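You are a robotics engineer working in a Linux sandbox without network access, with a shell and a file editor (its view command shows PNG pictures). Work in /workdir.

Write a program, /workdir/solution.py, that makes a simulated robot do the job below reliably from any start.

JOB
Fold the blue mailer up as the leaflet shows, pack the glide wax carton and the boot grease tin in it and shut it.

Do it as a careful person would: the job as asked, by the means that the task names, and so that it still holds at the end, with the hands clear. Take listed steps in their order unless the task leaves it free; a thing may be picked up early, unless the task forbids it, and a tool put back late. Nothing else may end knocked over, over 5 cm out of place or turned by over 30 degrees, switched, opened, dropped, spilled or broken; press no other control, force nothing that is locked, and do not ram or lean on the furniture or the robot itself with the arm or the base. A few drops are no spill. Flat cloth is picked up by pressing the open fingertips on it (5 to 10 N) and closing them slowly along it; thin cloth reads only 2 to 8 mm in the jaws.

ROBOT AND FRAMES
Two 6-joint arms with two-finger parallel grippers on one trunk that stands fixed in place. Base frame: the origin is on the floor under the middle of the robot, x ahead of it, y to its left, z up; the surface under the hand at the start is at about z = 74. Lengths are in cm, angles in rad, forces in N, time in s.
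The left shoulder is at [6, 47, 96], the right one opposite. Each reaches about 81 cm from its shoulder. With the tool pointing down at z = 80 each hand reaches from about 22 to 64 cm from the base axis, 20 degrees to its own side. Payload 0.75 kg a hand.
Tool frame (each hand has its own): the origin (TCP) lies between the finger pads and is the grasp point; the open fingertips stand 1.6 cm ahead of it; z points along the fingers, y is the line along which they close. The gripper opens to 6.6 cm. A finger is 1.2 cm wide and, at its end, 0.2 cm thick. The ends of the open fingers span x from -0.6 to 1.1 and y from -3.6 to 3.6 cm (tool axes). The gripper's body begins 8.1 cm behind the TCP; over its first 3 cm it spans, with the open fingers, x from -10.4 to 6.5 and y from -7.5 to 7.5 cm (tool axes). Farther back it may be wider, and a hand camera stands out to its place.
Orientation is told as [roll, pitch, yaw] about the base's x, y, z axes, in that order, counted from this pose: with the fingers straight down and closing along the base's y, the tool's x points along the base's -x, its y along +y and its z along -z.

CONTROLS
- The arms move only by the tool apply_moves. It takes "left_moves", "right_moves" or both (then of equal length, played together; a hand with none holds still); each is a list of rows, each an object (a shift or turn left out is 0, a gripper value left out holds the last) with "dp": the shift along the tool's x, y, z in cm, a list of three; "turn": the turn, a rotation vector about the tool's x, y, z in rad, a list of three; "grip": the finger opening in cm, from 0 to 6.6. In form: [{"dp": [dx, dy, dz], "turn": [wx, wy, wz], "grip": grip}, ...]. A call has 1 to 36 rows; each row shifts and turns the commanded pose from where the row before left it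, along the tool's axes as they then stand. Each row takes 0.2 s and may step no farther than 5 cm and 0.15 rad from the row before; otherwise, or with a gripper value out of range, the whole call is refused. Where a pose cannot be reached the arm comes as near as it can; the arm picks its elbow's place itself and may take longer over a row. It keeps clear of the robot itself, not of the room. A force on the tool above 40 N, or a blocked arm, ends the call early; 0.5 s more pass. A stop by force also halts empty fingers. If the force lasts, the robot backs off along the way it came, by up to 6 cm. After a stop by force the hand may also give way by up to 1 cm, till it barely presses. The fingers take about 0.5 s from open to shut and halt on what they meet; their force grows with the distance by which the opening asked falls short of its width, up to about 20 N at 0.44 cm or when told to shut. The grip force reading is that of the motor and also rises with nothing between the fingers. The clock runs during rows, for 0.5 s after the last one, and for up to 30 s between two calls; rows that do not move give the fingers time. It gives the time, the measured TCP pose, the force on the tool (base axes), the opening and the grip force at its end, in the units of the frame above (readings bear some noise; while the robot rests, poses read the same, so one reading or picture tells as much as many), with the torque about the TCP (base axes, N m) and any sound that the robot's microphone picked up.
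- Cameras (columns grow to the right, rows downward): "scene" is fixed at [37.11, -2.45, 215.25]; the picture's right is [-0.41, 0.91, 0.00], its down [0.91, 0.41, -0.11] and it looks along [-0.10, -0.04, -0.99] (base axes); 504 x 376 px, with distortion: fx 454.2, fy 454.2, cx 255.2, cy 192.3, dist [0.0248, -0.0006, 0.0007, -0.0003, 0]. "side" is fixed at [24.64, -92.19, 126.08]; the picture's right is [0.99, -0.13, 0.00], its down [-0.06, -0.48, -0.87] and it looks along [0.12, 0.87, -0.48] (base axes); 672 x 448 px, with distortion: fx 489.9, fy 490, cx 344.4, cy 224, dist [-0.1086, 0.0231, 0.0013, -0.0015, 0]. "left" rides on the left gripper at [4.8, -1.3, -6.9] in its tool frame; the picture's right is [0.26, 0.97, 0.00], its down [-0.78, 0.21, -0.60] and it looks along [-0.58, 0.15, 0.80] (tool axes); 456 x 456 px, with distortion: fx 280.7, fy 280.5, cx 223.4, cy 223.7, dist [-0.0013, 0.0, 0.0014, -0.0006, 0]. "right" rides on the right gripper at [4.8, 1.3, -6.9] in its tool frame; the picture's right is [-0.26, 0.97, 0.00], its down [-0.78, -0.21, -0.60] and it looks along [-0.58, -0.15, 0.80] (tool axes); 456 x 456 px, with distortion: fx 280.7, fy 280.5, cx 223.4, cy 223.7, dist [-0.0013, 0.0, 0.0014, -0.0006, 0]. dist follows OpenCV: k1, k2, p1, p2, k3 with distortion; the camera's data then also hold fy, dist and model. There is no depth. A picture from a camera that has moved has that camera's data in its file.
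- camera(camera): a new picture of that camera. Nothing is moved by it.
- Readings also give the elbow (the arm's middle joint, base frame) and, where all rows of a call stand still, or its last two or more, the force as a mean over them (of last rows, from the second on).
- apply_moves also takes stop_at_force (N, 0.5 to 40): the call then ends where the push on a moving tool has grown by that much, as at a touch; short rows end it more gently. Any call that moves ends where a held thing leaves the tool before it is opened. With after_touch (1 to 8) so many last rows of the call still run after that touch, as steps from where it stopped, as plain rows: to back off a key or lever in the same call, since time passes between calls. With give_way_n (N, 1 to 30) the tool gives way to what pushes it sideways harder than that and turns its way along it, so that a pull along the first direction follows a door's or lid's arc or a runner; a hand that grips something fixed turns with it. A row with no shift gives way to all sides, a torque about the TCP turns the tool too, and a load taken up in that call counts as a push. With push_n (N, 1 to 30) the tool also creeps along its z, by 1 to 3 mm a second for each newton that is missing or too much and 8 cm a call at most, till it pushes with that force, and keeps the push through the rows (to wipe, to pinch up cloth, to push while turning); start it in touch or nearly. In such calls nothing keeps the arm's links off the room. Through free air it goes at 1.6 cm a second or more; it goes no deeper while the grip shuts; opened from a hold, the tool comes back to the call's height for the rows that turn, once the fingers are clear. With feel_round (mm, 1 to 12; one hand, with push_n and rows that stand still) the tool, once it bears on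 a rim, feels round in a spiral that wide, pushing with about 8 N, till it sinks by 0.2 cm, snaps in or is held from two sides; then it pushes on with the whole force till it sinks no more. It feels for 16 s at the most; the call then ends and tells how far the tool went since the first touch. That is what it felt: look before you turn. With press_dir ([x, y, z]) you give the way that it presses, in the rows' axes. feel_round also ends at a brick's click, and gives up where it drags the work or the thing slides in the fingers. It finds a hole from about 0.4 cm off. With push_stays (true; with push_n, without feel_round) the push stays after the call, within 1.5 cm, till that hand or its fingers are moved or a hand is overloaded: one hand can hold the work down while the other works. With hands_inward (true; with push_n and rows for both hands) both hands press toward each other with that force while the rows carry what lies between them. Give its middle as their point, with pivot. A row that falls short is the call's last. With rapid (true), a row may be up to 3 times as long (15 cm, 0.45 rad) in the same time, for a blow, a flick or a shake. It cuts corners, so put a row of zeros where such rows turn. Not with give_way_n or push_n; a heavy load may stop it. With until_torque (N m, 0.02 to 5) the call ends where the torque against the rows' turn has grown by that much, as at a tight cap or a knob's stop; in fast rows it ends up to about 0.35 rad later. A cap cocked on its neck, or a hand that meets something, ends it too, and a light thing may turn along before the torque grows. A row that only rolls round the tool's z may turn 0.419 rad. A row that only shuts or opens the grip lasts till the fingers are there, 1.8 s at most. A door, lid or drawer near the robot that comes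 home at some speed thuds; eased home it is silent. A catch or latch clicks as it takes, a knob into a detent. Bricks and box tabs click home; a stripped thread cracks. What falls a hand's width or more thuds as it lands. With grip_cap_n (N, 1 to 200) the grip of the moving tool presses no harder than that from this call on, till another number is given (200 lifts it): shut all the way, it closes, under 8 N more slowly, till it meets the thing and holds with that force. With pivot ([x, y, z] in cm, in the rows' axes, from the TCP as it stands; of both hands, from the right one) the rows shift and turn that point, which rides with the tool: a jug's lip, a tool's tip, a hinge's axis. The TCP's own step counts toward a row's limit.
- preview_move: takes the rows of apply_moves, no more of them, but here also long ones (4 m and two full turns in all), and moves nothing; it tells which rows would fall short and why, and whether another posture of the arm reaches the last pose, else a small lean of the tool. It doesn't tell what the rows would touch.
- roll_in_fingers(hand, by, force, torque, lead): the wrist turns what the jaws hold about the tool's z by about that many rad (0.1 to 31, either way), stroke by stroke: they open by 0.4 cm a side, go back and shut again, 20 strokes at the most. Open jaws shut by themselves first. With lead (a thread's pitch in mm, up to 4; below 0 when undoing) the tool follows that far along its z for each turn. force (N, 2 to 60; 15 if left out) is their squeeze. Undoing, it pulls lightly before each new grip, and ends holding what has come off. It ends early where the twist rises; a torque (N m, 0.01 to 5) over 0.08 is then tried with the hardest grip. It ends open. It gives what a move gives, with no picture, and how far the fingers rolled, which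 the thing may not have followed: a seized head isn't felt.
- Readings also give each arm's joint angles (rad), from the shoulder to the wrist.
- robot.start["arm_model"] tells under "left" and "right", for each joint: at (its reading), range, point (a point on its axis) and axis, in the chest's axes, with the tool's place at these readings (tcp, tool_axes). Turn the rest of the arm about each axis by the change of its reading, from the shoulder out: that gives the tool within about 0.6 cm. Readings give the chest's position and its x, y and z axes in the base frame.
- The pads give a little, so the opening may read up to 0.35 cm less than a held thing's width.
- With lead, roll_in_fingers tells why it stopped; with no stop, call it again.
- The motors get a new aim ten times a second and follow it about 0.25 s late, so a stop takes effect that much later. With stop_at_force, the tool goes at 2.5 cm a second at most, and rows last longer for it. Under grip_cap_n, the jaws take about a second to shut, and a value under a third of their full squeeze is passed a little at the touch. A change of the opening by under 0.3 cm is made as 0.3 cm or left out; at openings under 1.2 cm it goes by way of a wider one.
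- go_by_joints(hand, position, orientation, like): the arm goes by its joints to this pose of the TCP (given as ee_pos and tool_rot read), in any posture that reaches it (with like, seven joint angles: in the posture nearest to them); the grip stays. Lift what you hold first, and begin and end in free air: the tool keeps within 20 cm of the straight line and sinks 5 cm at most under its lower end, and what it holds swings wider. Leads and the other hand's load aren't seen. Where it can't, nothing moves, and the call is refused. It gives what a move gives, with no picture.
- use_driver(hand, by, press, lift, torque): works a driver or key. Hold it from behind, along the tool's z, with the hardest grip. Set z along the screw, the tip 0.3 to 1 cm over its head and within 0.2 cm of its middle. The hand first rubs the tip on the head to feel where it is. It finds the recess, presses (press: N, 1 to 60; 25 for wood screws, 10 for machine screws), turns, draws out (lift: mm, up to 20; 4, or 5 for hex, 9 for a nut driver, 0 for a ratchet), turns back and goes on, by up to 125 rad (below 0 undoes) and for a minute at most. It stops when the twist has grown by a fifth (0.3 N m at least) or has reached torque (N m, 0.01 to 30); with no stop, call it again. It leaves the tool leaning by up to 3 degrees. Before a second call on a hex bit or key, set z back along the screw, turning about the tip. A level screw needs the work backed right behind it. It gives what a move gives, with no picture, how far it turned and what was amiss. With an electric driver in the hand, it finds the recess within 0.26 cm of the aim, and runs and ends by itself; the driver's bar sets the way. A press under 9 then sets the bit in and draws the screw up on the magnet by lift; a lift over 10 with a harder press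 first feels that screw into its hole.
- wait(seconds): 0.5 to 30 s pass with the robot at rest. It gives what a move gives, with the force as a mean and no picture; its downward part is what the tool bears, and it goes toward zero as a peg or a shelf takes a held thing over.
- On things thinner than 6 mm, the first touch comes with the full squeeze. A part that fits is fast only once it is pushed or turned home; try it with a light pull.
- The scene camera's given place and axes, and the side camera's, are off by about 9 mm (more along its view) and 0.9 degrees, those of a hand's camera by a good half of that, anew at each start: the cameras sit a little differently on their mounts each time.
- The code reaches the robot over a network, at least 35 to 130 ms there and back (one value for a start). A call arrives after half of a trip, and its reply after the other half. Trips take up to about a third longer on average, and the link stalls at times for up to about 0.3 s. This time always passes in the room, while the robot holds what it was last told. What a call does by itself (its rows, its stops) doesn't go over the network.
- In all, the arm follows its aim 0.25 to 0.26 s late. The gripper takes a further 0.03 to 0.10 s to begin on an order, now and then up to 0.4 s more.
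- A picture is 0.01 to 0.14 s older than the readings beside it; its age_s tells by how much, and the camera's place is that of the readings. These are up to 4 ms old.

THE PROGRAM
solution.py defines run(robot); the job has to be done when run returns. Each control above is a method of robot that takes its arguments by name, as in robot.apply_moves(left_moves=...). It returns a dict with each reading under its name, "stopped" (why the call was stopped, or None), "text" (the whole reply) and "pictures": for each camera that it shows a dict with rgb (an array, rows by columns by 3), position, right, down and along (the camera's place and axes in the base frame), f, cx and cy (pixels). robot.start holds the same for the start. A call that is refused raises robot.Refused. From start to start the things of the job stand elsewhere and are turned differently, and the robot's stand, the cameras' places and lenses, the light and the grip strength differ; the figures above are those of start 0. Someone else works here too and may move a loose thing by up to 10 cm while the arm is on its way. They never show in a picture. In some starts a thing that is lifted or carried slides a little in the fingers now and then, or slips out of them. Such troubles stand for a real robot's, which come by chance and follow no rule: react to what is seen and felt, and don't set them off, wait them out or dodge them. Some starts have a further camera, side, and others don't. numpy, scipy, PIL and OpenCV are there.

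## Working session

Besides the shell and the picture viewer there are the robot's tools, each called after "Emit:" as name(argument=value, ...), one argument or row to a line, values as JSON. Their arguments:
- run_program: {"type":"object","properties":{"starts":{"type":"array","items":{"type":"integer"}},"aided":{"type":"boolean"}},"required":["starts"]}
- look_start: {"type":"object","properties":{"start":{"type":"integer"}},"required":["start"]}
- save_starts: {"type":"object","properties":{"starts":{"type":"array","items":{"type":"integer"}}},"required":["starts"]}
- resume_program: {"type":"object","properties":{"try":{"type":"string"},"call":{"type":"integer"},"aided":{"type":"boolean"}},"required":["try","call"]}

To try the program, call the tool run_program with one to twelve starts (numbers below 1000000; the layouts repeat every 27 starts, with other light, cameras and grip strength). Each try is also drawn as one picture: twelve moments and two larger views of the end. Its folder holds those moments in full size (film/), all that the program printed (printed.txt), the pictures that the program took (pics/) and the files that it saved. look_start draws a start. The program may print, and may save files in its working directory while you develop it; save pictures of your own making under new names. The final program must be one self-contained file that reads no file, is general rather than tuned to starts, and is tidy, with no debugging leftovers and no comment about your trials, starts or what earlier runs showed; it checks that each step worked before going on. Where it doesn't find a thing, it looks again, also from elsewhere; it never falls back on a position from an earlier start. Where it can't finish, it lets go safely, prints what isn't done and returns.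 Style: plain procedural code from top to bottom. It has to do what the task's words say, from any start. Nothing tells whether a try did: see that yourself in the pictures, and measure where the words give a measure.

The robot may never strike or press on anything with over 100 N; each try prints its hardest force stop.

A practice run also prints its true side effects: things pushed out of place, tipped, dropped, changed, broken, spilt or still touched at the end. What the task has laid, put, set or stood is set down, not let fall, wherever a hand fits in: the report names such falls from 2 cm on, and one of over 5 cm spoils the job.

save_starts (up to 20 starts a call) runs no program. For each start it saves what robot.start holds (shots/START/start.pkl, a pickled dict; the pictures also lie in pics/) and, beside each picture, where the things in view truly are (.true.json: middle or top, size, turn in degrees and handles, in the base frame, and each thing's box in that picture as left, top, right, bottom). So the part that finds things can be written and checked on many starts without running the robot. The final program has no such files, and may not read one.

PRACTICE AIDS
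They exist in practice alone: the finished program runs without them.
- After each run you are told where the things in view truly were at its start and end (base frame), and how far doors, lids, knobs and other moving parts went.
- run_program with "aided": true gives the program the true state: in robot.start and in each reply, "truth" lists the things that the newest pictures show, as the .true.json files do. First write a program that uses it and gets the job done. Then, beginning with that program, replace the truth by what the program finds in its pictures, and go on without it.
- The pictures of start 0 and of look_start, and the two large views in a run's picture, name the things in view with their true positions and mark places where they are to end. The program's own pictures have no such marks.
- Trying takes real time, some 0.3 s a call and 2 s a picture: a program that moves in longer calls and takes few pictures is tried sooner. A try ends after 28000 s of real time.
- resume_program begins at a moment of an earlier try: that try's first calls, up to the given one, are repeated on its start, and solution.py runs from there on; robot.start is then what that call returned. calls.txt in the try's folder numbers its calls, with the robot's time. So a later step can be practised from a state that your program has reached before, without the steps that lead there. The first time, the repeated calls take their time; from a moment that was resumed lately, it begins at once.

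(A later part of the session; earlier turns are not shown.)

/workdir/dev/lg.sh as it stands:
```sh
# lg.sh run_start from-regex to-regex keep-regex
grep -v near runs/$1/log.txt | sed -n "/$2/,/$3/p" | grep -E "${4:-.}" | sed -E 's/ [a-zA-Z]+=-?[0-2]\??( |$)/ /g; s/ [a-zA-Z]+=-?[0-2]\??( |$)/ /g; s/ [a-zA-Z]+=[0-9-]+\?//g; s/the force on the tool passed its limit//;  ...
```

```bash
cd /workdir && W=175 dev/lg.sh 058_start36 '== fold_ears' 'TROUBLE'; echo; W=175 dev/lg.sh 058_start33 '== fold_ears' 'TROUBLE'
```

```text
273 == fold_ears
277 ear [-2.38,-6.02,3.43] e [0.4,-0.1,-0] F [-6,-9,2] 0.0 M[33.6,-0.1],-4 B=3 F=86 rbe=85 rfe=141 
285 obs r M33.1,-0.2,-4 ag=540/30 d=0,0,0.1  | F=86 rfe=84 rbe=86
300 obs l M33.1,-0.1,-4 ag=510/12 d=0.1,0.2,-0.0  | F=87 rfe=83 rbe=84
304 ear [-2.4,5.83,3.4] e [0.4,-0.1,-0.1] F [-2,5,3] 0.0 M[33.5,-0.2],-4 B=3 F=86 lfe=144 rbe=85 rfe=84 
312 obs l M33.1,-0.2,-4 ag=565/12 d=0.1,0.1,-0.1  | F=87 lfe=88 rfe=82 rbe=84
318 under [8.68,12.56,0.57] e [0.1,-0.2,0.1] F [-6,5,6] 2.97 M[33.5,-0.2],-4 F=86 lfe=86 rbe=85 rfe=84 
319 top [8.86,5.06,2.46] e [0.3,-0.3,0.3] F [-8,7,5] 2.97 M[33.5,-0.2],-4 F=86 L=-3 lfe=86 rbe=85 rfe=84 
327 obs l M33,-0.2,-4 ag=566/11 d=0.1,0.1,-0.2  | F=87 lfe=88 rfe=82 rbe=84
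334 under [8.57,12.57,0.79] e [0,-0.2,0.3] F [-7,4,6] 2.97 M[33.5,-0.2],-4 F=86 lfe=86 rbe=85 rfe=84 
335 top [8.76,5.02,1.76] e [0.2,-0,0.2] F [-6,8,4] 2.97 M[33.5,-0.2],-4 F=86 L=-3 lfe=86 rbe=85 rfe=84 
343 obs l M33.1,-0.2,-4 ag=566/13 d=0.1,0.1,-0.1  | F=87 lfe=88 rfe=81 rbe=83
350 under [8.54,12.62,0.72] e [-0,-0.2,0.2] F [-7,5,5] 2.97 M[33.5,-0.2],-4 F=86 lfe=86 rbe=85 rfe=84 
351 top [8.66,4.8,1.35] e [0.1,-0.1,0.3] F [-7,8,4] 2.97 M[33.5,-0.2],-4 F=86 L=-3 lfe=86 rbe=85 rfe=84 
359 obs l M33.1,-0.2,-4 ag=570/12 d=0.1,0.1,-0.2  | F=86 lfe=88 rfe=81 rbe=84
359 TROUBLE the left back ear does not stay folded

286 == fold_ears
290 ear [-2.27,-6.24,3.41] e [0.4,-0.4,-0] F [-4,-8,4] 0.0 M[33.1,-0.6],-5 B=26 F=87 rbe=83 rfe=141 
298 obs r M33.1,-0.4,-5 ag=565/89 d=-0.2,-0,-0.5  | F=87 B=26 rfe=86 rbe=83
312 obs l M33.2,-0.4,-6 ag=474/68 d=-0,0,-0.7  | F=85 B=26 rfe=85 rbe=84
318 ear [-2.43,6.24,3.43] e [0.5,0.3,-0.1] F [-6,10,4] 0.0 M[33.2,-0.7],-7 B=26 F=86 lfe=142 rbe=83 rfe=85 
326 obs l M33.3,-0.5,-6 ag=538/71 d=-0.1,-0,-0.4 !lfe=80/85 | F=86 B=26 lfe=80 rfe=84 rbe=85
330 ear [-2.9,5.62,3.75] e [0.5,0.1,0.3] F [3,-2,3] 0.0 M[33.2,-0.7],-7 B=26 F=86 lfe=150 rbe=83 rfe=85 
338 obs l M33.3,-0.4,-6 ag=554/70 d=-0,0,-0.3 !lfe=86/90 | F=86 B=26 lfe=86 rfe=84 rbe=85
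346 under [8.34,12.73,0.23] e [-0.4,0.1,-0.2] F [-7,6,6] 2.98 M[33.1,-0.8],-7 B=26 F=86 lbe=5 lfe=90 rbe=83 rfe=85 
347 top [6.95,5.84,2.47] e [-0.3,0.6,-0.8] F [-9,9,4] 2.97 M[33.2,-0.8],-7 B=25 F=86 lbe=160 lfe=90 rbe=83 rfe=85 
355 obs l M33.3,-0.4,-7 ag=587/54 d=-0.1,0.1,-0.5 !lfe=86/90 | F=86 B=24 lfe=86 lbe=81 rfe=83 rbe=86
355 SAVED lbe t 656
363 wall t33 [2.98,9.21,4.03] e [-0,-0.1,0.6] F [3,-6,2] 0.18 M[33.1,-0.7],-6 B=74 F=87 lbe=89 lfe=90 rbe=83 rfe=85 
373 obs l M33.3,-0.5,-6 ag=589/37 d=0,-0,-0.4 !rbe=87/83 !lfe=85/90 | F=86 B=34 lfe=85 lbe=86 rfe=83 rbe=87
378 wall t33 [2.65,9.09,3.34] e [0.3,-0.3,0.4] F [-2,1,9] 0.19 M[33.1,-0.7],-6 B=85 F=86 lbe=91 lfe=90 rbe=83 rfe=85 
388 obs l M33.3,-0.5,-6 ag=593/37 d=0,0,-0.6 !rbe=87/83 !lfe=85/90 | F=86 B=42 lfe=85 lbe=88 rfe=83 rbe=87
397 wall t31 [2.36,9.02,3.47] e [0.3,-0.4,0.8] F [1,-2,5] 0.19 M[33.1,-0.8],-6 B=89 F=86 lbe=90 lfe=90 rbe=83 rfe=85 
401 SAVED fold_ears t 743
401 == lock_sides
405 obs r M33.2,-0.5,-7 ag=521/69 d=-0.1,0.1,-0.2  | F=82 B=89 lfe=87 lbe=89 rfe=84 rbe=83
406 rolled [2.58,9.31,3.72] e [0.1,-0.2,0.3] F [4,-9,0] 0.18 M[33.2,-0.8],-7,t7 B=88 F=82 lbe=90 lfe=90 low=7 rbe=83 
409 under [-3.13,-19.79,1.1] e [0.3,0.1,0.3] F [-2,-3,6] 5.46 M[33.2,-0.8],-7,t8 B=88 F=82 lbe=90 lfe=90 low=7 rfe=85 
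412 pinched [-3.3,-18.2,5.94] e [0.2,-0,0] F [2,3,4] 0.18 M[33.2,-0.8],-7,t1 B=89 F=82 lbe=92 lfe=90 rfe=85 riw=3 row=26 rwt=4 
413   STOP None ["12 (row 12: the arm can't take that pose from this posture; short by 0.4 cm and 0.035 rad)"]
413 up [-3.4,-15.15,8.92] e [0,0,-0] F [-3,-3,-1] 0.18 M[33.2,-0.7],-7,t1 B=90 lbe=92 lfe=90 rfe=85 riw=3 row=51 rwt=4 
415   STOP None ["w 1 (row 1: the arm can't take that pose from this posture; short by 0.5 cm and 0.035 rad)"]
423 obs r M33.3,-0.2,-8 ag=586/91 d=-0,0.2,-0.4 !rbe=84/88 | F=82 B=89 lfe=89 lbe=90 rfe=84 rbe=84 row=25
424 rolled [2.38,9.43,3.48] e [0.2,-0,0] F [6,-9,0] 0.18 M[33.1,-0.5],-8,t9 B=89 F=82 lbe=90 lfe=90 low=9 rbe=88 
427 under [-3.05,-19.04,1.46] e [0.5,0.8,0.6] F [-4,-4,5] 5.46 M[33,-0.5],-8,t9 B=89 F=82 lbe=90 lfe=90 low=9 rfe=85 row=30 
430 pinched [-3.1,-17.48,6.54] e [0.5,0.7,0.6] F [2,2,5] 0.0 M[33.3,-0.8],-7 B=92 F=82 lbe=91 lfe=90 rfe=85 riw=3 row=41 rwt=4 
438 obs r M33.4,-0.4,-7 ag=546/115 d=-0.1,0.3,-0.4 !rbe=84/88 | F=81 B=92 lfe=90 lbe=92 rfe=84 rbe=84 row=28
439 rolled [2.25,9.4,3.23] e [-0,-0.2,-0.2] F [4,-8,0] 0.18 M[33.2,-0.6],-8,t11 B=92 F=82 lbe=90 lfe=90 low=11 rbe=88 
442 under [-2.95,-18.94,1.77] e [0.6,0.9,1] F [-4,-4,4] 5.47 M[33.2,-0.6],-7,t11 B=92 F=82 lbe=90 lfe=90 low=11 rfe=85 row=27 
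445 pinched [-3.11,-17.29,6.66] e [0.5,0.9,0.7] F [2,2,5] 0.0 M[33.5,-0.9],-6 B=92 F=82 lbe=90 lfe=90 rfe=85 riw=3 row=42 rwt=4 
453 obs r M33.6,-0.6,-6 ag=526/111 d=-0.1,0.1,-0.6 !rbe=85/88 | F=82 B=92 lfe=91 lbe=92 rfe=84 rbe=85 row=28
453 TROUBLE the right side does not lift
```

```bash
cd /workdir && W=175 dev/lg.sh 058_start36 '== raise_walls' 'SAVED raise_walls'; echo;  W=175 dev/lg.sh 058_start37 'SAVED ear' 'SAVED raise_walls'; echo; W=175 dev/lg.sh 058_start43 'SAVED ear' 'SAVED raise_walls'
```

```text
151 == raise_walls
162 obs r M28.6,-3.5,8 ag=373/20 d=0.1,0.1,0.1  | 
169 ease [6.62,-12.15,0.43] e [-2.4,2.3,0] F [0,1,-2] 6.6 M[29.1,-3.5],8  
170 up [4.74,-9.03,3.32] e [-2.2,1.9,0] F [-0,-1,-7] 6.6 M[29.1,-3.5],8  
178 obs r M28.6,-3.4,8 ag=372/21 d=0,0.1,0.1  | 
188 ease [8.35,-14.28,-0.01] e [-0.3,0.5,0.1] F [12,0,-6] 6.6 M[29,-3.4],8  
189 up [8.07,-13.06,3.41] e [-0.1,0.1,0.6] F [2,-12,0] 6.6 M[29,-3.3],8 rbe=40 
197 obs r M28.5,-3.3,8 ag=386/22 d=0.1,0.1,0.1  | rbe=18
205 under [8.47,-12.77,0.46] e [-0.1,0,-0] F [-7,-5,6] 2.99 M[29,-3.3],8 rbe=19 
206 top [8.72,-5.67,2.16] e [0.2,-0.3,-0] F [-6,-7,5] 3.01 M[29,-3.3],8 rbe=152 
214 obs r M28.5,-3.3,8 ag=417/18 d=0.1,0.1,0.1  | rbe=90
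216 SAVED ear t 375
227 obs r M28.5,-3.5,8 ag=413/19 d=0,0.1,0.2  | rbe=90
232 wall t52 [5.88,-9.24,3.6] e [0.2,-0.2,-0] F [2,2,4] 0.2 M[28.9,-3.5],8 B=60 rbe=90 
234 down t20 [7.67,-9.14,3.01] e [0.1,-0.1,-0] F [-5,-8,0] 0.2 M[28.9,-3.5],8 B=28 rbe=90 
241 obs l M28.4,-3.5,8 ag=449/61 d=0,0.1,-0.1  | B=27 rbe=91
248 rocked t-15 [9.34,-8.81,5.09] e [0.1,0.2,0.1] F [-11,-10,1] 0.2 M[30.2,0.4],1,t37 B=27 rbe=87 
252 obs l M28.6,0.3,0 ag=473/86 d=-1,-0,-0.2  | B=28 rbe=90 R=37 lift=4
259 pinched t35 [-6.83,5.73,12.68] e [0.1,0.1,0.1] F [1,-6,-0] 0.33 M[29.8,0.4],2,t36 B=26 F=12 L=4 rbe=85 
264 down t0 [-6.11,5.06,4.49] e [-0.3,-0.9,0.8] F [-6,10,11] 0.22 M[29.2,-0.1],1 B=3 F=88 rbe=85 
265 over t-47 [-2.81,4.97,3.27] e [0.2,-1.1,1] F [-7,4,8] 0.22 M[29.2,-0.1],1 B=3 F=136 L=-4 llw=1 rbe=85 
267 back t3 [-6.09,5.06,4.48] e [-0.2,-0.6,0.4] F [3,-8,-1] 0.22 M[29.2,0],1 B=3 F=88 rbe=85 
269 slid t3 [-6.46,4.61,4.49] e [-0.1,-1,0.8] F [2,-5,13] 0.22 M[33.6,-0.1],-4 B=3 F=87 rbe=85 
273 obs r M33.1,-0.3,-4 ag=497/34 d=0.1,-0.1,0.2  | F=87 rbe=86
273 SAVED raise_walls t 480

199 SAVED ear t 331
209 obs r M29.8,-2,6 ag=439/14 d=0,0.1,0.5  | rbe=87
215 wall t52 [5.9,-9.07,3.75] e [0.2,-0.1,0.1] F [1,2,7] 0.21 M[29.7,-2.2],5 B=61 rbe=90 
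217 down t20 [7.65,-9.21,2.91] e [0.1,-0.2,-0.1] F [-5,-8,3] 0.21 M[29.7,-2.2],5 B=29 rbe=90 
224 obs l M29.6,-1.9,6 ag=478/71 d=-0,0.2,0.1  | B=28 rbe=88
231 rocked t-15 [9.25,-8.97,4.9] e [-0,0,-0] F [-10,-10,2] 0.21 M[29.9,0.1],0,t37 B=27 rbe=88 
235 obs l M28.6,0.4,0 ag=543/90 d=-1.2,0.1,0.1  | B=28 rbe=89 R=37 lift=4
239 pinched t36 [-6.64,5.33,12.79] e [0.3,-0.3,-0] F [-0,4,2] 0.33 M[29.7,0.1],1,t36 B=26 F=10 L=4 rbe=86 
244 down t1 [-5.65,5.44,4.47] e [0.2,-0.5,0.8] F [-6,11,16] 0.24 M[29.3,0],-1 B=27 F=87 rbe=86 
245 over t-47 [-2.27,5.42,3.17] e [0.7,-0.7,0.9] F [-5,6,12] 0.21 M[29.4,0],0 B=27 F=136 rbe=86 
247 back t4 [-5.54,5.19,4.56] e [0.3,-0.5,0.5] F [4,-8,1] 0.21 M[29.4,0],0 B=27 F=86 rbe=86 
249 slid t4 [-5.89,4.87,4.43] e [-0,-0.9,0.7] F [1,-5,15] 0.24 M[33.5,-0.4],-6 B=24 F=87 rbe=86 
253 obs r M33.3,-0.1,-6 ag=575/50 d=-0,0.2,0.2  | F=88 B=23 rbe=87
253 SAVED raise_walls t 429

256 SAVED ear t 426
267 obs r M31.3,-2.1,3 ag=457/28 d=0.1,0.1,0.7  | rbe=88
272 wall t52 [6.24,-9.51,3.5] e [0.5,-0.5,-0.1] F [3,2,4] 0.21 M[31,-2],1 B=48 rbe=89 
274 down t20 [7.65,-9.64,2.5] e [0.1,-0.6,-0.5] F [-5,-10,-1] 0.21 M[30.9,-2.1],1,t1 B=16 rbe=90 
281 obs l M30.4,-2.2,2 ag=411/26 d=0,0.1,0.9  | B=16 rbe=88
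294 obs r M30.5,-2.3,2 ag=444/27 d=0,0.1,0.8  | B=16 rbe=90
301 wall t61 [5.73,-9.09,3.82] e [0.5,-0.1,0.2] F [1,1,5] 0.21 M[30.5,-2.1],2 B=66 rbe=90 
303 down t21 [7.82,-9.25,2.92] e [0.3,-0.2,-0.1] F [-5,-9,3] 0.21 M[30.5,-2.2],2 B=26 rbe=90 
310 obs l M30.3,-2.2,2 ag=509/54 d=0.1,0.2,0.5  | B=26 rbe=90
319 rocked t-15 [9.34,-8.99,4.83] e [0.1,0,-0.1] F [-10,-11,2] 0.21 M[29.7,0.4],1,t36 B=26 rbe=88 
323 obs l M28.4,0.3,0 ag=545/102 d=-1.2,0.2,0.4  | B=27 rbe=91 R=36 lift=4
327 pinched t36 [-6.67,5.54,12.83] e [0.4,-0.1,0] F [-1,8,4] 0.36 M[29.5,0.4],2,t36 B=26 F=10 L=4 rbe=85 
332 down t1 [-5.39,5.42,4.47] e [0.4,-0.6,0.8] F [-6,12,16] 0.23 M[29.6,0.2],0 B=30 F=87 rbe=86 
333 over t-46 [-2.2,5.5,3.22] e [0.8,-0.6,1] F [-4,6,12] 0.23 M[29.5,0.3],0 B=30 F=136 rbe=86 
335 back t3 [-5.51,5.44,4.45] e [0.4,-0.2,0.4] F [4,-7,0] 0.23 M[29.5,0.3],1 B=30 F=86 rbe=86 
337 slid t4 [-5.87,5.07,4.41] e [-0.1,-0.9,0.8] F [-0,-3,14] 0.23 M[33.5,-0.1],-7 B=26 F=87 llw=1 rbe=86 
341 obs r M33.4,-0.4,-7 ag=558/100 d=0,-0.1,0.9  | F=87 B=26 rbe=86
341 SAVED raise_walls t 579
```

```bash
cd /workdir && ls runs/058_start36/pics | tail -5; python3 - <<'E'
import cv2,glob,numpy as np
P=sorted(glob.glob('/workdir/runs/058_start36/pics/*'))
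P=[p for p in P if p.endswith('png')]
sc=[p for p in P if 'scene' in p]; sd=[p for p in P if 'side' in p]; rt=[p for p in P if 'right' in p]
print(sc[-9:],sd[-1:],rt[-2:])
a=[cv2.resize(cv2.imread(p),(672,500)) for p in (sc[-8],sc[-1],(sd or rt)[-1],rt[-1])]
cv2.imwrite('/workdir/v/a.png',np.vstack([np.hstack(a[:2]),np.hstack(a[2:])]))
E
```

```text
398_scene.png
400_side.json
400_side.png
401_scene.json
401_scene.png
['/workdir/runs/058_start36/pics/284_scene.png', '/workdir/runs/058_start36/pics/307_scene.png', '/workdir/runs/058_start36/pics/320_scene.png', '/workdir/runs/058_start36/pics/335_scene.png', '/workdir/runs/058_start36/pics/348_scene.png', '/workdir/runs/058_start36/pics/364_scene.png', '/workdir/runs/058_start36/pics/381_scene.png', '/workdir/runs/058_start36/pics/398_scene.png', '/workdir/runs/058_start36/pics/401_scene.png'] ['/workdir/runs/058_start36/pics/400_side.png'] ['/workdir/runs/058_start36/pics/306_right.png', '/workdir/runs/058_start36/pics/319_right.png']
```

View /workdir/v/a.png

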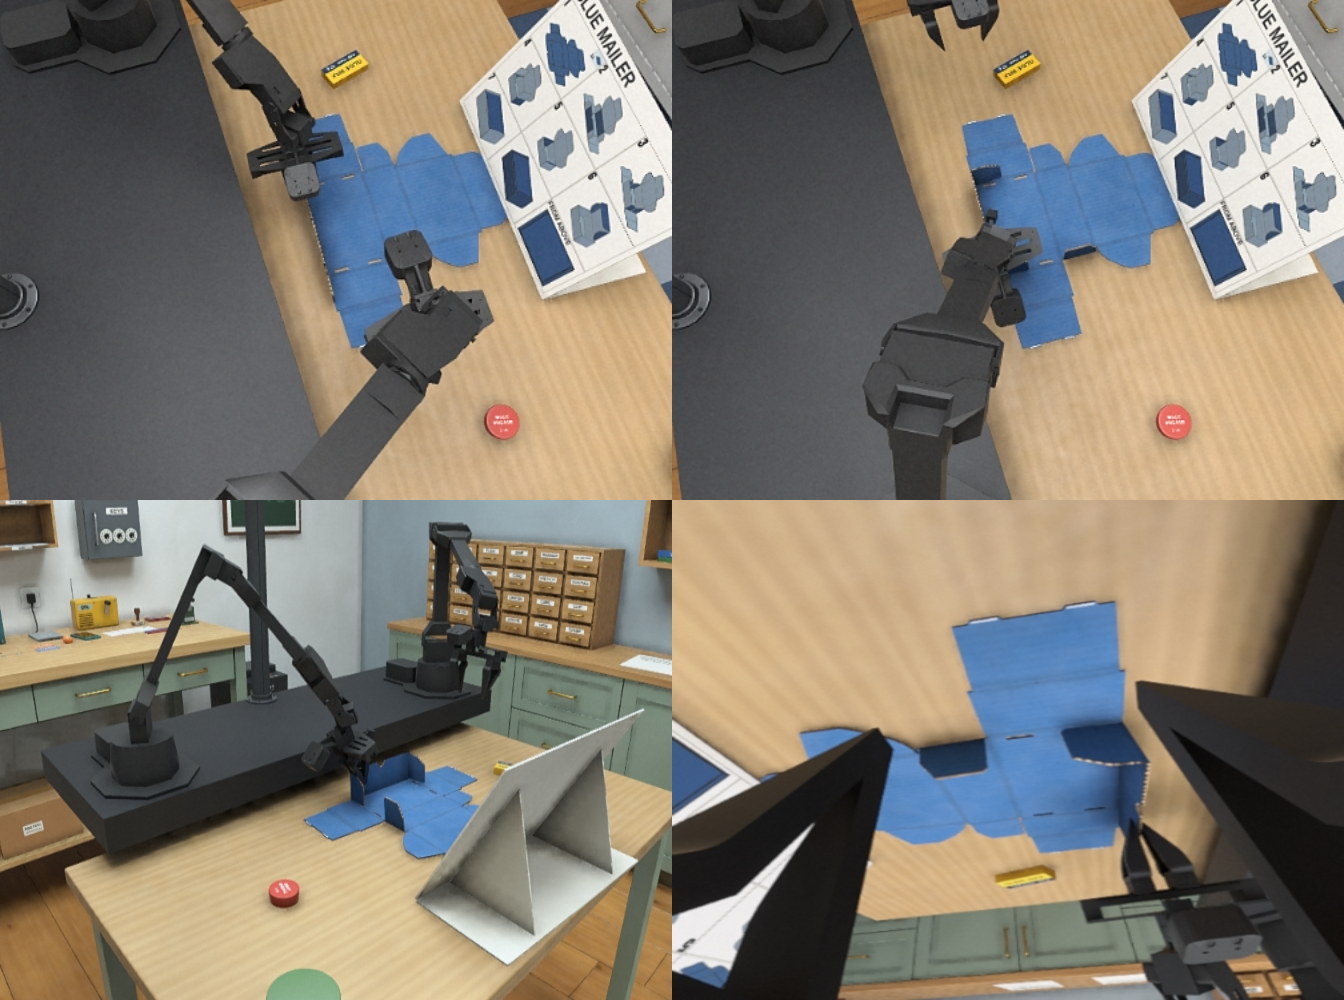

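```bash
cd /workdir && ls && wc -l src/*.py && cat src/a_base.py
```

```text
dev
mk.sh
old
pics
runs
shots
solution.py
src
start0
v
  215 src/a_base.py
  193 src/b_cal.py
   48 src/c_box.py
  148 src/d_see.py
  209 src/e_moves.py
   70 src/e_survey.py
  216 src/e_things.py
  350 src/f_steps.py
  112 src/g_lid.py
  105 src/h_run.py
 1666 total
import re

import numpy as np
import cv2
from scipy.ndimage import map_coordinates
from scipy.spatial.transform import Rotation

# ---------------------------------------------------------------- geometry

HANDS = ('left', 'right')
SIDE = {'left': 1, 'right': -1}
OTHER = {'left': 'right', 'right': 'left'}
JOINTS = [0, 1, 3, 4, 5, 6]
DOWN = np.diag([-1.0, 1.0, -1.0])
EX, EY, EZ = np.eye(3)
TABLE = 74.0
OPEN = 6.6

S = {}      # the robot, its last reading and all that has been found out
ARM = {}    # for each hand: its model, its calibration and its command


class Trouble(Exception):
    """A step of the job could not be done."""


def unit(v):
    v = np.asarray(v, float)
    return v / np.linalg.norm(v)


def turn(v):
    """The rotation matrix of a rotation vector."""
    return cv2.Rodrigues(np.asarray(v, float))[0]


def turn_of(R):
    return Rotation.from_matrix(R).as_rotvec()


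def about(axis, degrees):
    return turn(np.asarray(axis, float) * np.radians(degrees))


def from_rpy(rpy):
    return Rotation.from_euler('xyz', rpy).as_matrix() @ DOWN


def aim(z, y):
    """Tool axes with the fingers along z, closing as nearly along y as may be."""
    z = unit(z)
    y = unit(np.asarray(y, float) - z * np.dot(y, z))
    return np.stack([np.cross(y, z), y, z], 1)


# ---------------------------------------------------------------- the arms

# Calibration: joint offsets, the foot's shift and turn, the camera's shift and
# turn on its mount, and joint errors that vary over a turn. These are their spreads.
CAL_SPREAD = np.r_[[0.05] * 6, [0.3] * 3, [0.008] * 3, [0.7] * 3, [0.008] * 3, [0.008] * 12]


def set_up(robot):
    S.update(robot=robot, now=robot.start, clicks=0, place=np.array([32.0, 0, 0]), angles=dict(FLAT), fixed=set())
    for h in HANDS:
        m = robot.start['arm_model'][h]
        chest = np.array([0, 0, round(robot.start['chest position'][2])])
        u, _, vt = np.linalg.svd(np.array(m['tool_axes']).T)
        p, R = read_pose(h)
        pic = robot.start['pictures'][h]
        u2, _, vt2 = np.linalg.svd(R.T @ np.array([pic['right'], pic['down'], pic['along']]).T)
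        ARM[h] = dict(at=np.array(m['at'])[JOINTS], point=np.array(m['point'])[JOINTS] + chest,
                      axis=np.array([unit(m['axis'][j]) for j in JOINTS]), range=np.array(m['range'])[JOINTS],
                      tcp=np.array(m['tcp']) + chest, axes=u @ vt,
                      cam_at=R.T @ (np.array(pic['position']) - p), cam_axes=u2 @ vt2,
                      cal=np.zeros(len(CAL_SPREAD)), sag=np.zeros(6), grip=OPEN)
        take_over(h)


def take_reply(reply):
    S['now'] = reply
    S['clicks'] += reply['text'].count('click')


def read_pose(h):
    return np.array(S['now'][h + '_ee_pos'], float), from_rpy(S['now'][h + '_tool_rot'])


def joints(h):
    return np.array(S['now'][h + '_joint angles'], float)[JOINTS]


def take_over(h):
    """Begin anew from where the arm stands: its command is its measured pose."""
    ARM[h].update(sent=read_pose(h), goal=joints(h), way=np.zeros(6), trim=np.zeros(6))


def chain(h, q):
    """Tool place, tool axes, and each joint's point and axis, by the robot's own model."""
    a = ARM[h]
    R, t, points, axes = np.eye(3), np.zeros(3), [], []
    for j in range(6):
        points.append(R @ a['point'][j] + t)
        axes.append(R @ a['axis'][j])
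        R = R @ turn(a['axis'][j] * (q[j] - a['at'][j]))
        t = points[-1] - R @ a['point'][j]
    return R @ a['tcp'] + t, R @ a['axes'], np.array(points), np.array(axes)


def true_chain(h, q, cal=None):
    """The same with the calibration applied."""
    k = ARM[h]['cal'] if cal is None else cal
    p, R, points, axes = chain(h, q + k[:6] + k[18:24] * np.sin(q) + k[24:30] * np.cos(q))
    B, foot = turn(k[9:12]), ARM[h]['point'][0]
    return B @ (p - foot) + foot + k[6:9], B @ R, (points - foot) @ B.T + foot + k[6:9], axes @ B.T


def pose(h):
    """Where the tool truly is."""
    return true_chain(h, joints(h))[:2]


def goal_pose(h):
    """Where the tool was last sent."""
    return true_chain(h, ARM[h]['goal'])[:2]


def solve_arm(h, p, R, q):
    """Joint angles near q that put the tool at p, R, and by how many cm they miss (a wrong roll counts little)."""
    low, high = (ARM[h]['range'] + [0.06, -0.06]).T
    for _ in range(60):
        at, A, points, axes = true_chain(h, q)
        miss = np.r_[p - at, 20 * turn_of(R @ A.T)]
        if np.abs(miss).max() < 0.004:
            break
        J = np.vstack([np.cross(axes, at - points).T, 20 * axes.T])
        step = np.linalg.solve(J.T @ J + 0.3 * np.eye(6), J.T @ miss)
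        q = np.clip(q + step * min(1, 0.3 / np.abs(step).max()), low, high)
    return q, np.abs(np.r_[miss[:3], miss[3:] @ R * [1, 1, 0.25]]).max()


def joint_path(h, stops, step):
    """Joint angles and openings, row by row, along straight lines through (place, axes, opening) stops."""
    q, grip = ARM[h]['goal'], ARM[h]['grip']
    p0, R0 = goal_pose(h)
    path = []
    for p1, R1, grip1 in stops:
        w = turn_of(R1 @ R0.T)
        n = max(1, int(np.ceil(max(np.linalg.norm(p1 - p0) / step, np.linalg.norm(w) / min(0.1, 0.04 + 0.03 * step)))))
        grip = grip if grip1 is None else grip1
        for i in range(1, n + 1):
            q, miss = solve_arm(h, p0 + (p1 - p0) * i / n, turn(w * i / n) @ R0, q)
            if miss > 1.0:
                raise Trouble('the %s hand cannot reach %s' % (h, np.round(p1, 1)))
            path.append((q, grip))
        p0, R0 = p1, R1
    return path


def rows_for(h, path):
    """Rows that lead the soft joints along a path, making up for their sag and friction."""
    a, rows = ARM[h], []
    for q, grip in path:
        a['way'] = np.clip(a['way'] + (q - a['goal']) / 0.002, -1, 1)
        a['goal'], a['grip'] = q, grip
        p, R = chain(h, q)[:2]
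        reach = np.linalg.norm((p - 11 * R[:, 2] - a['point'][0])[:2])
        sag = np.array([0, 0.38 * reach - 11, 2.5, 1, 0, 0]) / 1000 + a['sag']
        rub = np.array([2, 0.3 * reach, 7.5, 3, 4, 4]) / 1000
        p1, R1 = chain(h, q + a['way'] * rub - sag + a['trim'])[:2]
        p0, R0 = a['sent']
        w = turn_of(R0.T @ R1)
        n = max(1, int(np.ceil(max(np.linalg.norm(p1 - p0) / 4.9, np.linalg.norm(w) / 0.148))))
        for i in range(n):
            R = R0 @ turn(w * i / n)
            rows.append({'dp': (R.T @ (p1 - p0) / n).tolist(), 'turn': (w / n).tolist(), 'grip': float(grip)})
        a['sent'] = p1, R1
    return rows


def play(paths, rest=0, **options):
    """Run joint paths of one or both hands. False if the call was stopped by more than card sliding off a finger."""
    rows = {h: rows_for(h, path) for h, path in paths.items()}
    n = max(len(r) for r in rows.values()) + rest
    for r in rows.values():
        r += [{'dp': [0, 0, 0]}] * (n - len(r))
    for i in range(0, n, 36):
        take_reply(S['robot'].apply_moves(**{h + '_moves': r[i:i + 36] for h, r in rows.items()}, **options))
        why = S['now']['stopped'] or ''
        if why or 'out of reach' in S['now']['text']:
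            whole = {h: paths.get(h, [(ARM[h]['goal'], ARM[h]['grip'])]) for h in HANDS}
            for h in HANDS:
                take_over(h)
            if 'left the tool' not in why:
                return False
            done = i + int(re.search(r'row (\d+)', why + ' row 36').group(1))
            return play({h: path[min(done, len(path) - 1):] for h, path in whole.items()}, rest, **options)
    return True


def settle(h, within=0.12, tries=4):
    """In free air: nudge the command until the tool stands at its goal."""
    a = ARM[h]
    for _ in range(tries):
        if np.linalg.norm(pose(h)[0] - goal_pose(h)[0]) < within:
            break
        short = a['goal'] - joints(h)
        for j in np.where(np.abs(short) * [55, 55, 35, 15, 20, 5] > within * 0.6)[0]:
            if short[j] * a['way'][j] > 0.5 * abs(short[j]):
                a['trim'][j] += short[j] * 0.8
            else:
                a['way'][j] = np.sign(short[j])
                a['trim'][j] = 0
        play({h: [(a['goal'], a['grip'])]})
    return np.linalg.norm(pose(h)[0] - goal_pose(h)[0])
```

```bash
cd /workdir && cat src/f_steps.py
```

```text
# ---------------------------------------------------------------- walls and ears

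LINED_UP = np.array([29.0, -2.5, 0.17])


def drag_point(h):
    """A point of the flat blank far out on the hand's side, over the table and within easy reach."""
    def cost(point):
        ends = np.array([place[:2] + (turn([0, 0, place[2]]) @ point)[:2] for place in (S['place'], LINED_UP)])
        reach = np.linalg.norm(ends - ARM[h]['point'][0, :2], axis=1)
        return np.maximum(0, np.r_[6 * (25 - ends[:, 0]), 33 - reach, 4 * (reach - 54)]).sum() - abs(point[1])
    spots = [(u, d) for u in (-4, 0, 4) for d in (13, 20.5)] + [(-8.5, 11.5), (8.5, 11.5), (17, 10.5)]
    return min([np.array([u, SIDE[h] * d, CARD]) for u, d in spots], key=cost)


def drag_blank(force):
    """With a fingertip of each hand on the blank, slide it toward its lined-up place; False if a tip stuck."""
    first, paths, ends = S['place'], {}, {}
    points = {h: drag_point(h) for h in HANDS}

    def on_blank(h, up=0):
        R = about(EX, -SIDE[h] * 10) @ DOWN
        return to_world(points[h] + EZ * up) - R @ TIP, R, 0
    for h in HANDS:
        come(h, on_blank(h, 1.2))
        touch_down(h)
        points[h][2] = fingertip(h)[2]
    for h in HANDS:
        S['place'] = LINED_UP
        ends[h] = on_blank(h)[0]
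        S['place'] = first
        push = force * (1 - 0.3 * unit(ends[h] - on_blank(h)[0]) @ unit(ends[h] - ARM[h]['point'][0]))
        go(h, pressed(h, on_blank(h), push), step=0.5)
        paths[h] = joint_path(h, carried(lambda part: pressed(h, on_blank(h), push), LINED_UP), 1.0)
    n = max(len(path) for path in paths.values())
    slid = play({h: [path[i * len(path) // n] for i in range(n)] for h, path in paths.items()}); sh('dragged', 'right'); sh('dragged', 'left')
    for _ in range(2):
        lag = {h: np.clip(ends[h] - pose(h)[0], -1.5, 1.5) * [1, 1, 0] for h in HANDS}
        slid = slid and play({h: joint_path(h, [(here(h)[0] + lag[h], here(h)[1], 0)], 0.5) for h in HANDS}); sh('lag', 'right'); sh('lag', 'left')
    for h in HANDS:
        leave(h)
    return slid


def lined_up(slack=1.0):
    off = S['place'] - LINED_UP
    return np.linalg.norm(off[:2]) < 2 * slack and abs(off[2]) < 0.1 * slack


def line_up():
    """Bring the flat blank to where both hands reach it well."""
    force = 8
    for slack in (1, 1.1, 1.2, 1.4, 1.6, 1.8):
        if lined_up(slack):
            return
        force += 3 if drag_blank(force) else -3
        stand_by('left', 90)
        observe('right')
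    if not lined_up(2.2):
        raise Trouble('the blank does not slide into place')


def bend_back_ear(h, top):
    s, name, wall = SIDE[h], h + ' back ear', S['angles']['back']

    def at(a, w=3.8):
        return stance(h, spot(name, 8.5, s * (9 + w), 0, **{name: a}), np.interp(a, [50, 90], [48, 30]), wall / 4, grip=3, finger=1)
    first = max(S['angles'][name] - 14, 7 if wall < 15 else -14)
    come(h, at(first, 6.6), back=4)
    settle(h, 0.15)
    go(h, at(first), step=0.6); sh('under', h, s)
    go(h, *[at(a, np.interp(a, [60, 110], [3.8, 4.2])) for a in sweep(first, top)], step=0.6); sh('top', h, s)
    pause(9)
    go(h, *[at(a) for a in sweep(top, 60)], step=1)
    leave(h, 3)
    observe(h, {name: 86})


def fold_ear(h, name, bend):
    """Bend an ear well past square, and again if it springs back too far."""
    for top in (153, 162, 170):
        bend(top)
        if S['angles'][h + ' ' + name] > 81:
            return
    raise Trouble('the %s %s does not stay folded' % (h, name))


def raise_first_ear(h):
    """With the other hand pinning the blank, lift the back ear off the table and fold it upright."""
    s, name = SIDE[h], h + ' back ear'
    hold(OTHER[h], 5, 3, 20)
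    observe(h)
    for force in (12, 14, 10, 16, 12, 18):
        lift_edge(h, np.array([8.6, s * 14.2, 0]), [0, -s, 0], 5.2, 34, force, lean=5, finger=1)
        leave(h, 3)
        observe(h, {name: 10})
        if S['angles'][name] >= 5:
            fold_ear(h, 'back ear', lambda top: bend_back_ear(h, top))
            return leave(OTHER[h])
    raise Trouble('the back ear does not lift')


def on_back_ear(h, wall, grip=0, lead=-12, lift=0):
    """The hand on the upright back ear, as a handle for the back wall."""
    name = h + ' back ear'
    point = spot(name, 9.2, SIDE[h] * 12.4, CARD / 2, back=wall, rock=0, lift=lift, **{name: 90})
    return stance(h, point, 0, wall + lead, 0, grip, deep=2)


def take(h, stop_at, what, back=6):
    """Pinch card at the stop that stop_at gives; after a miss, look again."""
    for _ in range(3):
        come(h, stop_at(), back)
        if pinch(h):
            return
        let_go(h, 4, back)
        observe(h)
    raise Trouble('the %s hand cannot get hold of the %s' % (h, what))


def raise_back_wall(h):
    """With the other hand pinning the bottom, give the back wall's crease its first bend, by the ear."""
    o = OTHER[h]
    for top in (64, 72, 80):
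        hold(o, 0, 4, 16)
        observe(h)
        wall = S['angles']['back']
        take(h, lambda: on_back_ear(h, S['angles']['back'], 4.5), 'back ear', 7)
        go(h, *[on_back_ear(h, b) for b in sweep(wall + 5, top)], step=0.5); mm('wall', h)
        pause(3)
        go(h, *[on_back_ear(h, b) for b in sweep(top - 6, 32)], step=0.7); mm('down', h)
        leave(o)
        set_grip(h, 2.5)
        observe(o, dict(back=29))
        if S['angles']['back'] > 20:
            return
        leave(h)
    raise Trouble('the back wall does not lift')


def rock_blank(h):
    """Tip the blank over its back wall's crease, so that its front comes off the table."""
    wall = S['angles']['back']
    go(h, on_back_ear(h, wall, 2.5, -5), step=1)
    if not pinch(h):
        let_go(h, 4)
        observe(h)
        take(h, lambda: on_back_ear(h, S['angles']['back'], 4.5, -5), 'back ear')
    slide_to(h, [30, 0, 0])
    go(h, *[on_back_ear(h, b, lead=-5) for b in sweep(wall, 12)], step=0.7)
    go(h, *carried(lambda part: on_back_ear(h, 12 - 22 * part, lead=-5, lift=4 * part), [28.5, 0, 0]), step=0.7); mm('rocked', h)
    observe(OTHER[h], dict(rock=wall + 10, lift=4))


def on_front_wall(h, wall, grip=0, lag=0, roll=90, **changed):
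    """The hand on the front wall, its fingers square to it but for a lag."""
    point = spot('front', -11.2, SIDE[h] * 6, CARD / 2, front=wall, **changed)
    return stance(h, point, 12 if roll > 0 else 20, 90 - wall - dict(S['angles'], **changed).get('rock', 0) - lag, roll, grip, deep=1.64 if roll > 0 else 3)


def raise_front_wall(h):
    """Take the front wall over from the other hand's rocking, set the blank down and bend the wall well over."""
    o = OTHER[h]
    take(h, lambda: on_front_wall(h, 0, 5, 55 - S['angles']['rock']), 'front wall'); mm('pinched', h)
    rocked = S['angles']['rock']
    set_grip(o, 3)
    leave(o)
    stand_by(o, 90)
    S['angles'].update(rock=0, heel=0, lift=0)

    def lowered(part):
        stop = on_front_wall(h, 55 - rocked + (35 + rocked) * part, rock=rocked * (1 - part), lift=max(0, 4 - 12 * part))
        return pressed(h, stop, 5 * part ** 2)
    go(h, *carried(lowered, [29, 0, 0]), step=0.6); mm('down', h); assume(F=110)
    go(h, *[pressed(h, on_front_wall(h, a), 6) for a in sweep(95, 137)], step=0.5); mm('over', h)
    pause(12)
    go(h, *[pressed(h, on_front_wall(h, a), (a - 80) / 11) for a in sweep(135, 87)], step=0.7); mm('back', h); assume(F=87)
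    slide_to(h, [33.5, 0, -0.12], 8); mm('slid', h)
    observe(o, dict(front=86, back=25))


def bend_front_ear(h, roll, top):
    name = h + ' front ear'

    def at(a, off=1.3):
        return stance(h, spot(name, -8.8, SIDE[h] * 13.1, CARD / 2 - off, **{name: a}), 22, 0, roll)
    first = S['angles'][name]
    come(h, at(first, 2.6), back=5)
    settle(h, 0.25)
    go(h, *[at(a) for a in sweep(first, top)], step=0.7); sh('ear', h)
    pause(13)
    go(h, *[at(a) for a in sweep(top - 5, 80)], step=1)
    leave(h, 5)
    observe(h, {name: 88})


def fix_front_wall(h):
    take(h, lambda: on_front_wall(h, S['angles']['front'], 3, roll=-90), 'front wall', 5)
    go(h, pressed(h, on_front_wall(h, 87, roll=-90), 9), step=0.5)


def on_ear_end(h, wall, lead, grip=0):
    """The hand on the far end of the folded back ear."""
    name = h + ' back ear'
    point = spot(name, 8.7, SIDE[h] * 12.3, CARD / 2, back=wall, **{name: 90})
    return stance(h, point, 0, wall + lead, 180, grip)


def stand_back_wall(h):
    """Draw the back wall upright by its ear, in several pulls; the hand ends holding it there."""
    for pull in range(5):
        wall = S['angles']['back']
        lead, top = -16 - wall, min(88, wall + 49)
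        take(h, lambda: on_ear_end(h, S['angles']['back'], lead, 4), 'back ear', 5)
        go(h, *[pressed(h, on_ear_end(h, b, lead), 2 + b / 20) for b in sweep(wall, top)], step=0.5); mm('wall', h)
        if top == 88:
            S['angles']['back'] = 88
            return
        pause(3 + 5 * pull)
        go(h, *[on_ear_end(h, b, lead) for b in sweep(top, 0.6 * top - 5)], step=0.7)
        let_go(h, 2.5, 5)
        observe(h, dict(back=0.6 * (top - 10)))
    raise Trouble('the back wall does not stand up')


def rolled(h, stop, angle):
    """A stop of the holding hand, with the mailer rolled up about the bottom's edge on that hand's side."""
    A, edge = about(blank_axes()[:, 0], -SIDE[h] * angle), to_world([0, SIDE[h] * 9.4, 0])
    return edge + A @ (stop[0] - edge), A @ stop[1], stop[2]


def start_side(h, u=-3.5, tilt=11):
    """While the other hand tips the mailer, get a finger under the side and bend it up once."""
    s, o, name = SIDE[h], OTHER[h], h + ' outer'

    def at(a, grip=0):
        point = spot(h + ' inner', u, s * 19.9, 0 if grip else CARD / 2, **{name: a})
        R = about(blank_axes()[:, 0], -s * min(55, 90 - a)) @ stance(h, point, 0, tilt)[1]
        return to_world(point + [0, 0, 0.8 * (a < 1)]) - R @ (TIP + [0, s * grip / 2, 0]), R, grip
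    firm = here(o)
    level = (*pose(o), 0)
    for tip in (7, 9, 11):
        go(o, level, rolled(o, level, tip), step=0.3); sh('rolled', o)
        come(h, at(0, 5.5), back=6); sh('under', h, s)
        go(o, level, firm, step=0.3)
        go(h, *[at(a, 5.5) for a in sweep(5, 30)], *[at(33, grip) for grip in (4.5, 3.5, 2.5, 1.5, 0)], step=0.6)
        held = 0.08 < set_grip(h, 0) < 0.7; sh('pinched', h)
        if held:
            go(h, *[at(a) for a in sweep(40, 88)], step=0.6); sh('up', h)
            pause(3)
            go(h, *[at(a) for a in sweep(85, 48)], step=0.8)
        let_go(h, 2.5, 5)
        observe(h, {name: 44 * held})
        if S['angles'][name] > 30:
            return
    raise Trouble('the %s side does not lift' % h)


def on_side(h, lean=0, grip=0, z=1.1):
    """The fingers astride the rolled side wall, low down."""
    return stance(h, [-1.2, SIDE[h] * (9.5 if grip else 9.05), z], lean, 8, 180, grip, -1)


def on_inner_wall(angle, r):
    """Where a fingertip lies on a side's inner wall, r cm from its top, once that has turned by angle: (d, z)."""
    top, a = np.radians(min(angle, 90)), np.radians(angle)
    return (np.array([9.33, 6.45]) + 0.67 * np.array([-np.sin(top), np.cos(top)])
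            + r * np.array([-np.sin(a), np.cos(a)]) + 0.2 * np.array([np.cos(a), np.sin(a)]))


def roll_side(h, u=-2.2):
    """Stand the side up and roll its inner wall over and down, to a finger's width from shut."""
    s, name = SIDE[h], h + ' outer'

    def on_edge(a):
        point = spot(h + ' inner', u, s * 22.45, 0, **{name: a, h + ' top': 0, h + ' inner': 0})
        return (*stance(h, point, np.interp(a, [45, 85], [14, 25]), 6, 180, 9, 1, 3)[:2], 6.5)

    def on_face(a, lean=25, tilt=6, swing=0, grip=6.5):
        d, z = on_inner_wall(a, 3.1)
        return stance(h, [u, s * d, z], lean, tilt, 180, grip, 1, swing=swing)

    def astride(a):
        outer = np.array([9.5, np.interp(a, [120, 150], [3.2, 1.35])])
        span = on_inner_wall(a, np.interp(a, [118, 150], [3.1, 5])) - outer
        lean = np.degrees(np.arctan2(span[1], -span[0]))
        return stance(h, [np.interp(a, [120, 150], [u, -1.2]), s * 9.5, outer[1]], lean, 7, 180, np.linalg.norm(span), -1)
    first = S['angles'][name] - 12
    come(h, moved(on_edge(first), [0, s * 1.0, 0]), back=6)
    settle(h, 0.2)
    go(h, *[on_edge(a) for a in sweep(first, 85)], step=0.6); sh('upright', h, s); assume(**{h[0] + 'ow': 90})
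    go(h, *[on_face(a, np.interp(a, [50, 100], [25, 14])) for a in sweep(10, 104)], step=0.5); sh('face', h, s); assume(**{h[0] + 'wt': 85, h[0] + 'iw': 15})
    if S['angles']['front'] < 88:
        swung = [on_face(106, 14, 6 - w / 6, -w) for w in sweep(10, 75)]
        go(h, *swung, step=0.6); sh('swung', h, s)
        go(h, *[on_face(108, 14, -6.5, -75, grip) for grip in np.arange(6, 3.7, -0.44)], step=0.3); sh('nudged', h, s); assume(F=90)
        go(h, on_face(120, 14, -6.5, -75, 3.8), step=0.3); sh('nudged', h, s)
        go(h, *[on_face(120, 14, -6.5, -75, grip) for grip in (4.7, 5.6, 6.5)], step=0.4)
        go(h, *[on_face(120, 14, 6 - w / 6, -w) for w in sweep(70, 0)], step=0.6)
    else:
        go(h, on_face(112, 14), on_face(120, 14), step=0.4)
    sh('face', h, s); assume(**{h[0] + 'iw': 30})
    go(h, *[astride(a) for a in sweep(122, 152, 3)], step=0.4); sh('close', h, -s); assume(**{h[0] + 'iw': 90})
    pause(10)
    S['angles']['front'] = 89.5


def shut_side(h):
    """Squeeze the inner wall against the outer one."""
    s = SIDE[h]
    for lean in (-4, -8, 0, -6):
        nudge(h, on_side(h, lean, 3.3)); sh('low', h, -s)
        off = goal_pose(h)[0] - on_side(h, lean, 3.3)[0]
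        stops = [on_side(h, lean * (grip - 0.9) / 2.4, grip) for grip in np.arange(3, 0.8, -0.3)]
        go(h, *[(p + off, R, grip) for p, R, grip in stops], step=0.3); sh('in', h, -s)
        if set_grip(h, 0) > 1.1:
            pause(10); sh('waited', h, -s)
        if S['now'][h + '_opening'] < 1.1:
            return
    raise Trouble('the %s inner wall does not shut' % h)


def press_tabs_home(h):
    """Push the inner wall down, by the friction of a light grip, until both its tabs have clicked."""
    for cap, z in ((11, 1.2), (8, 1.6), (15, 1.8), (20, 2.0), (12, 2.0)):
        if S['clicks'] < 2:
            set_grip(h, 1.3)
            nudge(h, on_side(h, 0, 1.3, z), 0.3)
            set_grip(h, 0, cap); sh('cap%d' % cap, h)
        for force in range(16, 28 + int(1.3 * cap), 7):
            if S['clicks'] < 2 and fingertip(h)[2] > 0.5:
                go(h, pressed(h, on_side(h, z=fingertip(h)[2]), force), step=0.4); sh('press%d' % force, h)
        go(h, on_side(h, z=fingertip(h)[2]), step=0.4)
    if S['clicks'] < 2:
        raise Trouble("the %s inner wall's tabs do not click home" % h)
    set_grip(h, 1.8)
    nudge(h, on_side(h, 0, 1.8, 1.6))
    set_grip(h, 0); sh('firm', h)


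def lock_side(h):
    observe(h)
    start_side(h)
    S['clicks'] = 0
    roll_side(h)
    shut_side(h)
    press_tabs_home(h)
    fix_angles({h + ' outer': 90, h + ' top': 81, h + ' inner': 98, h + ' front ear': 90, h + ' back ear': 90})
```

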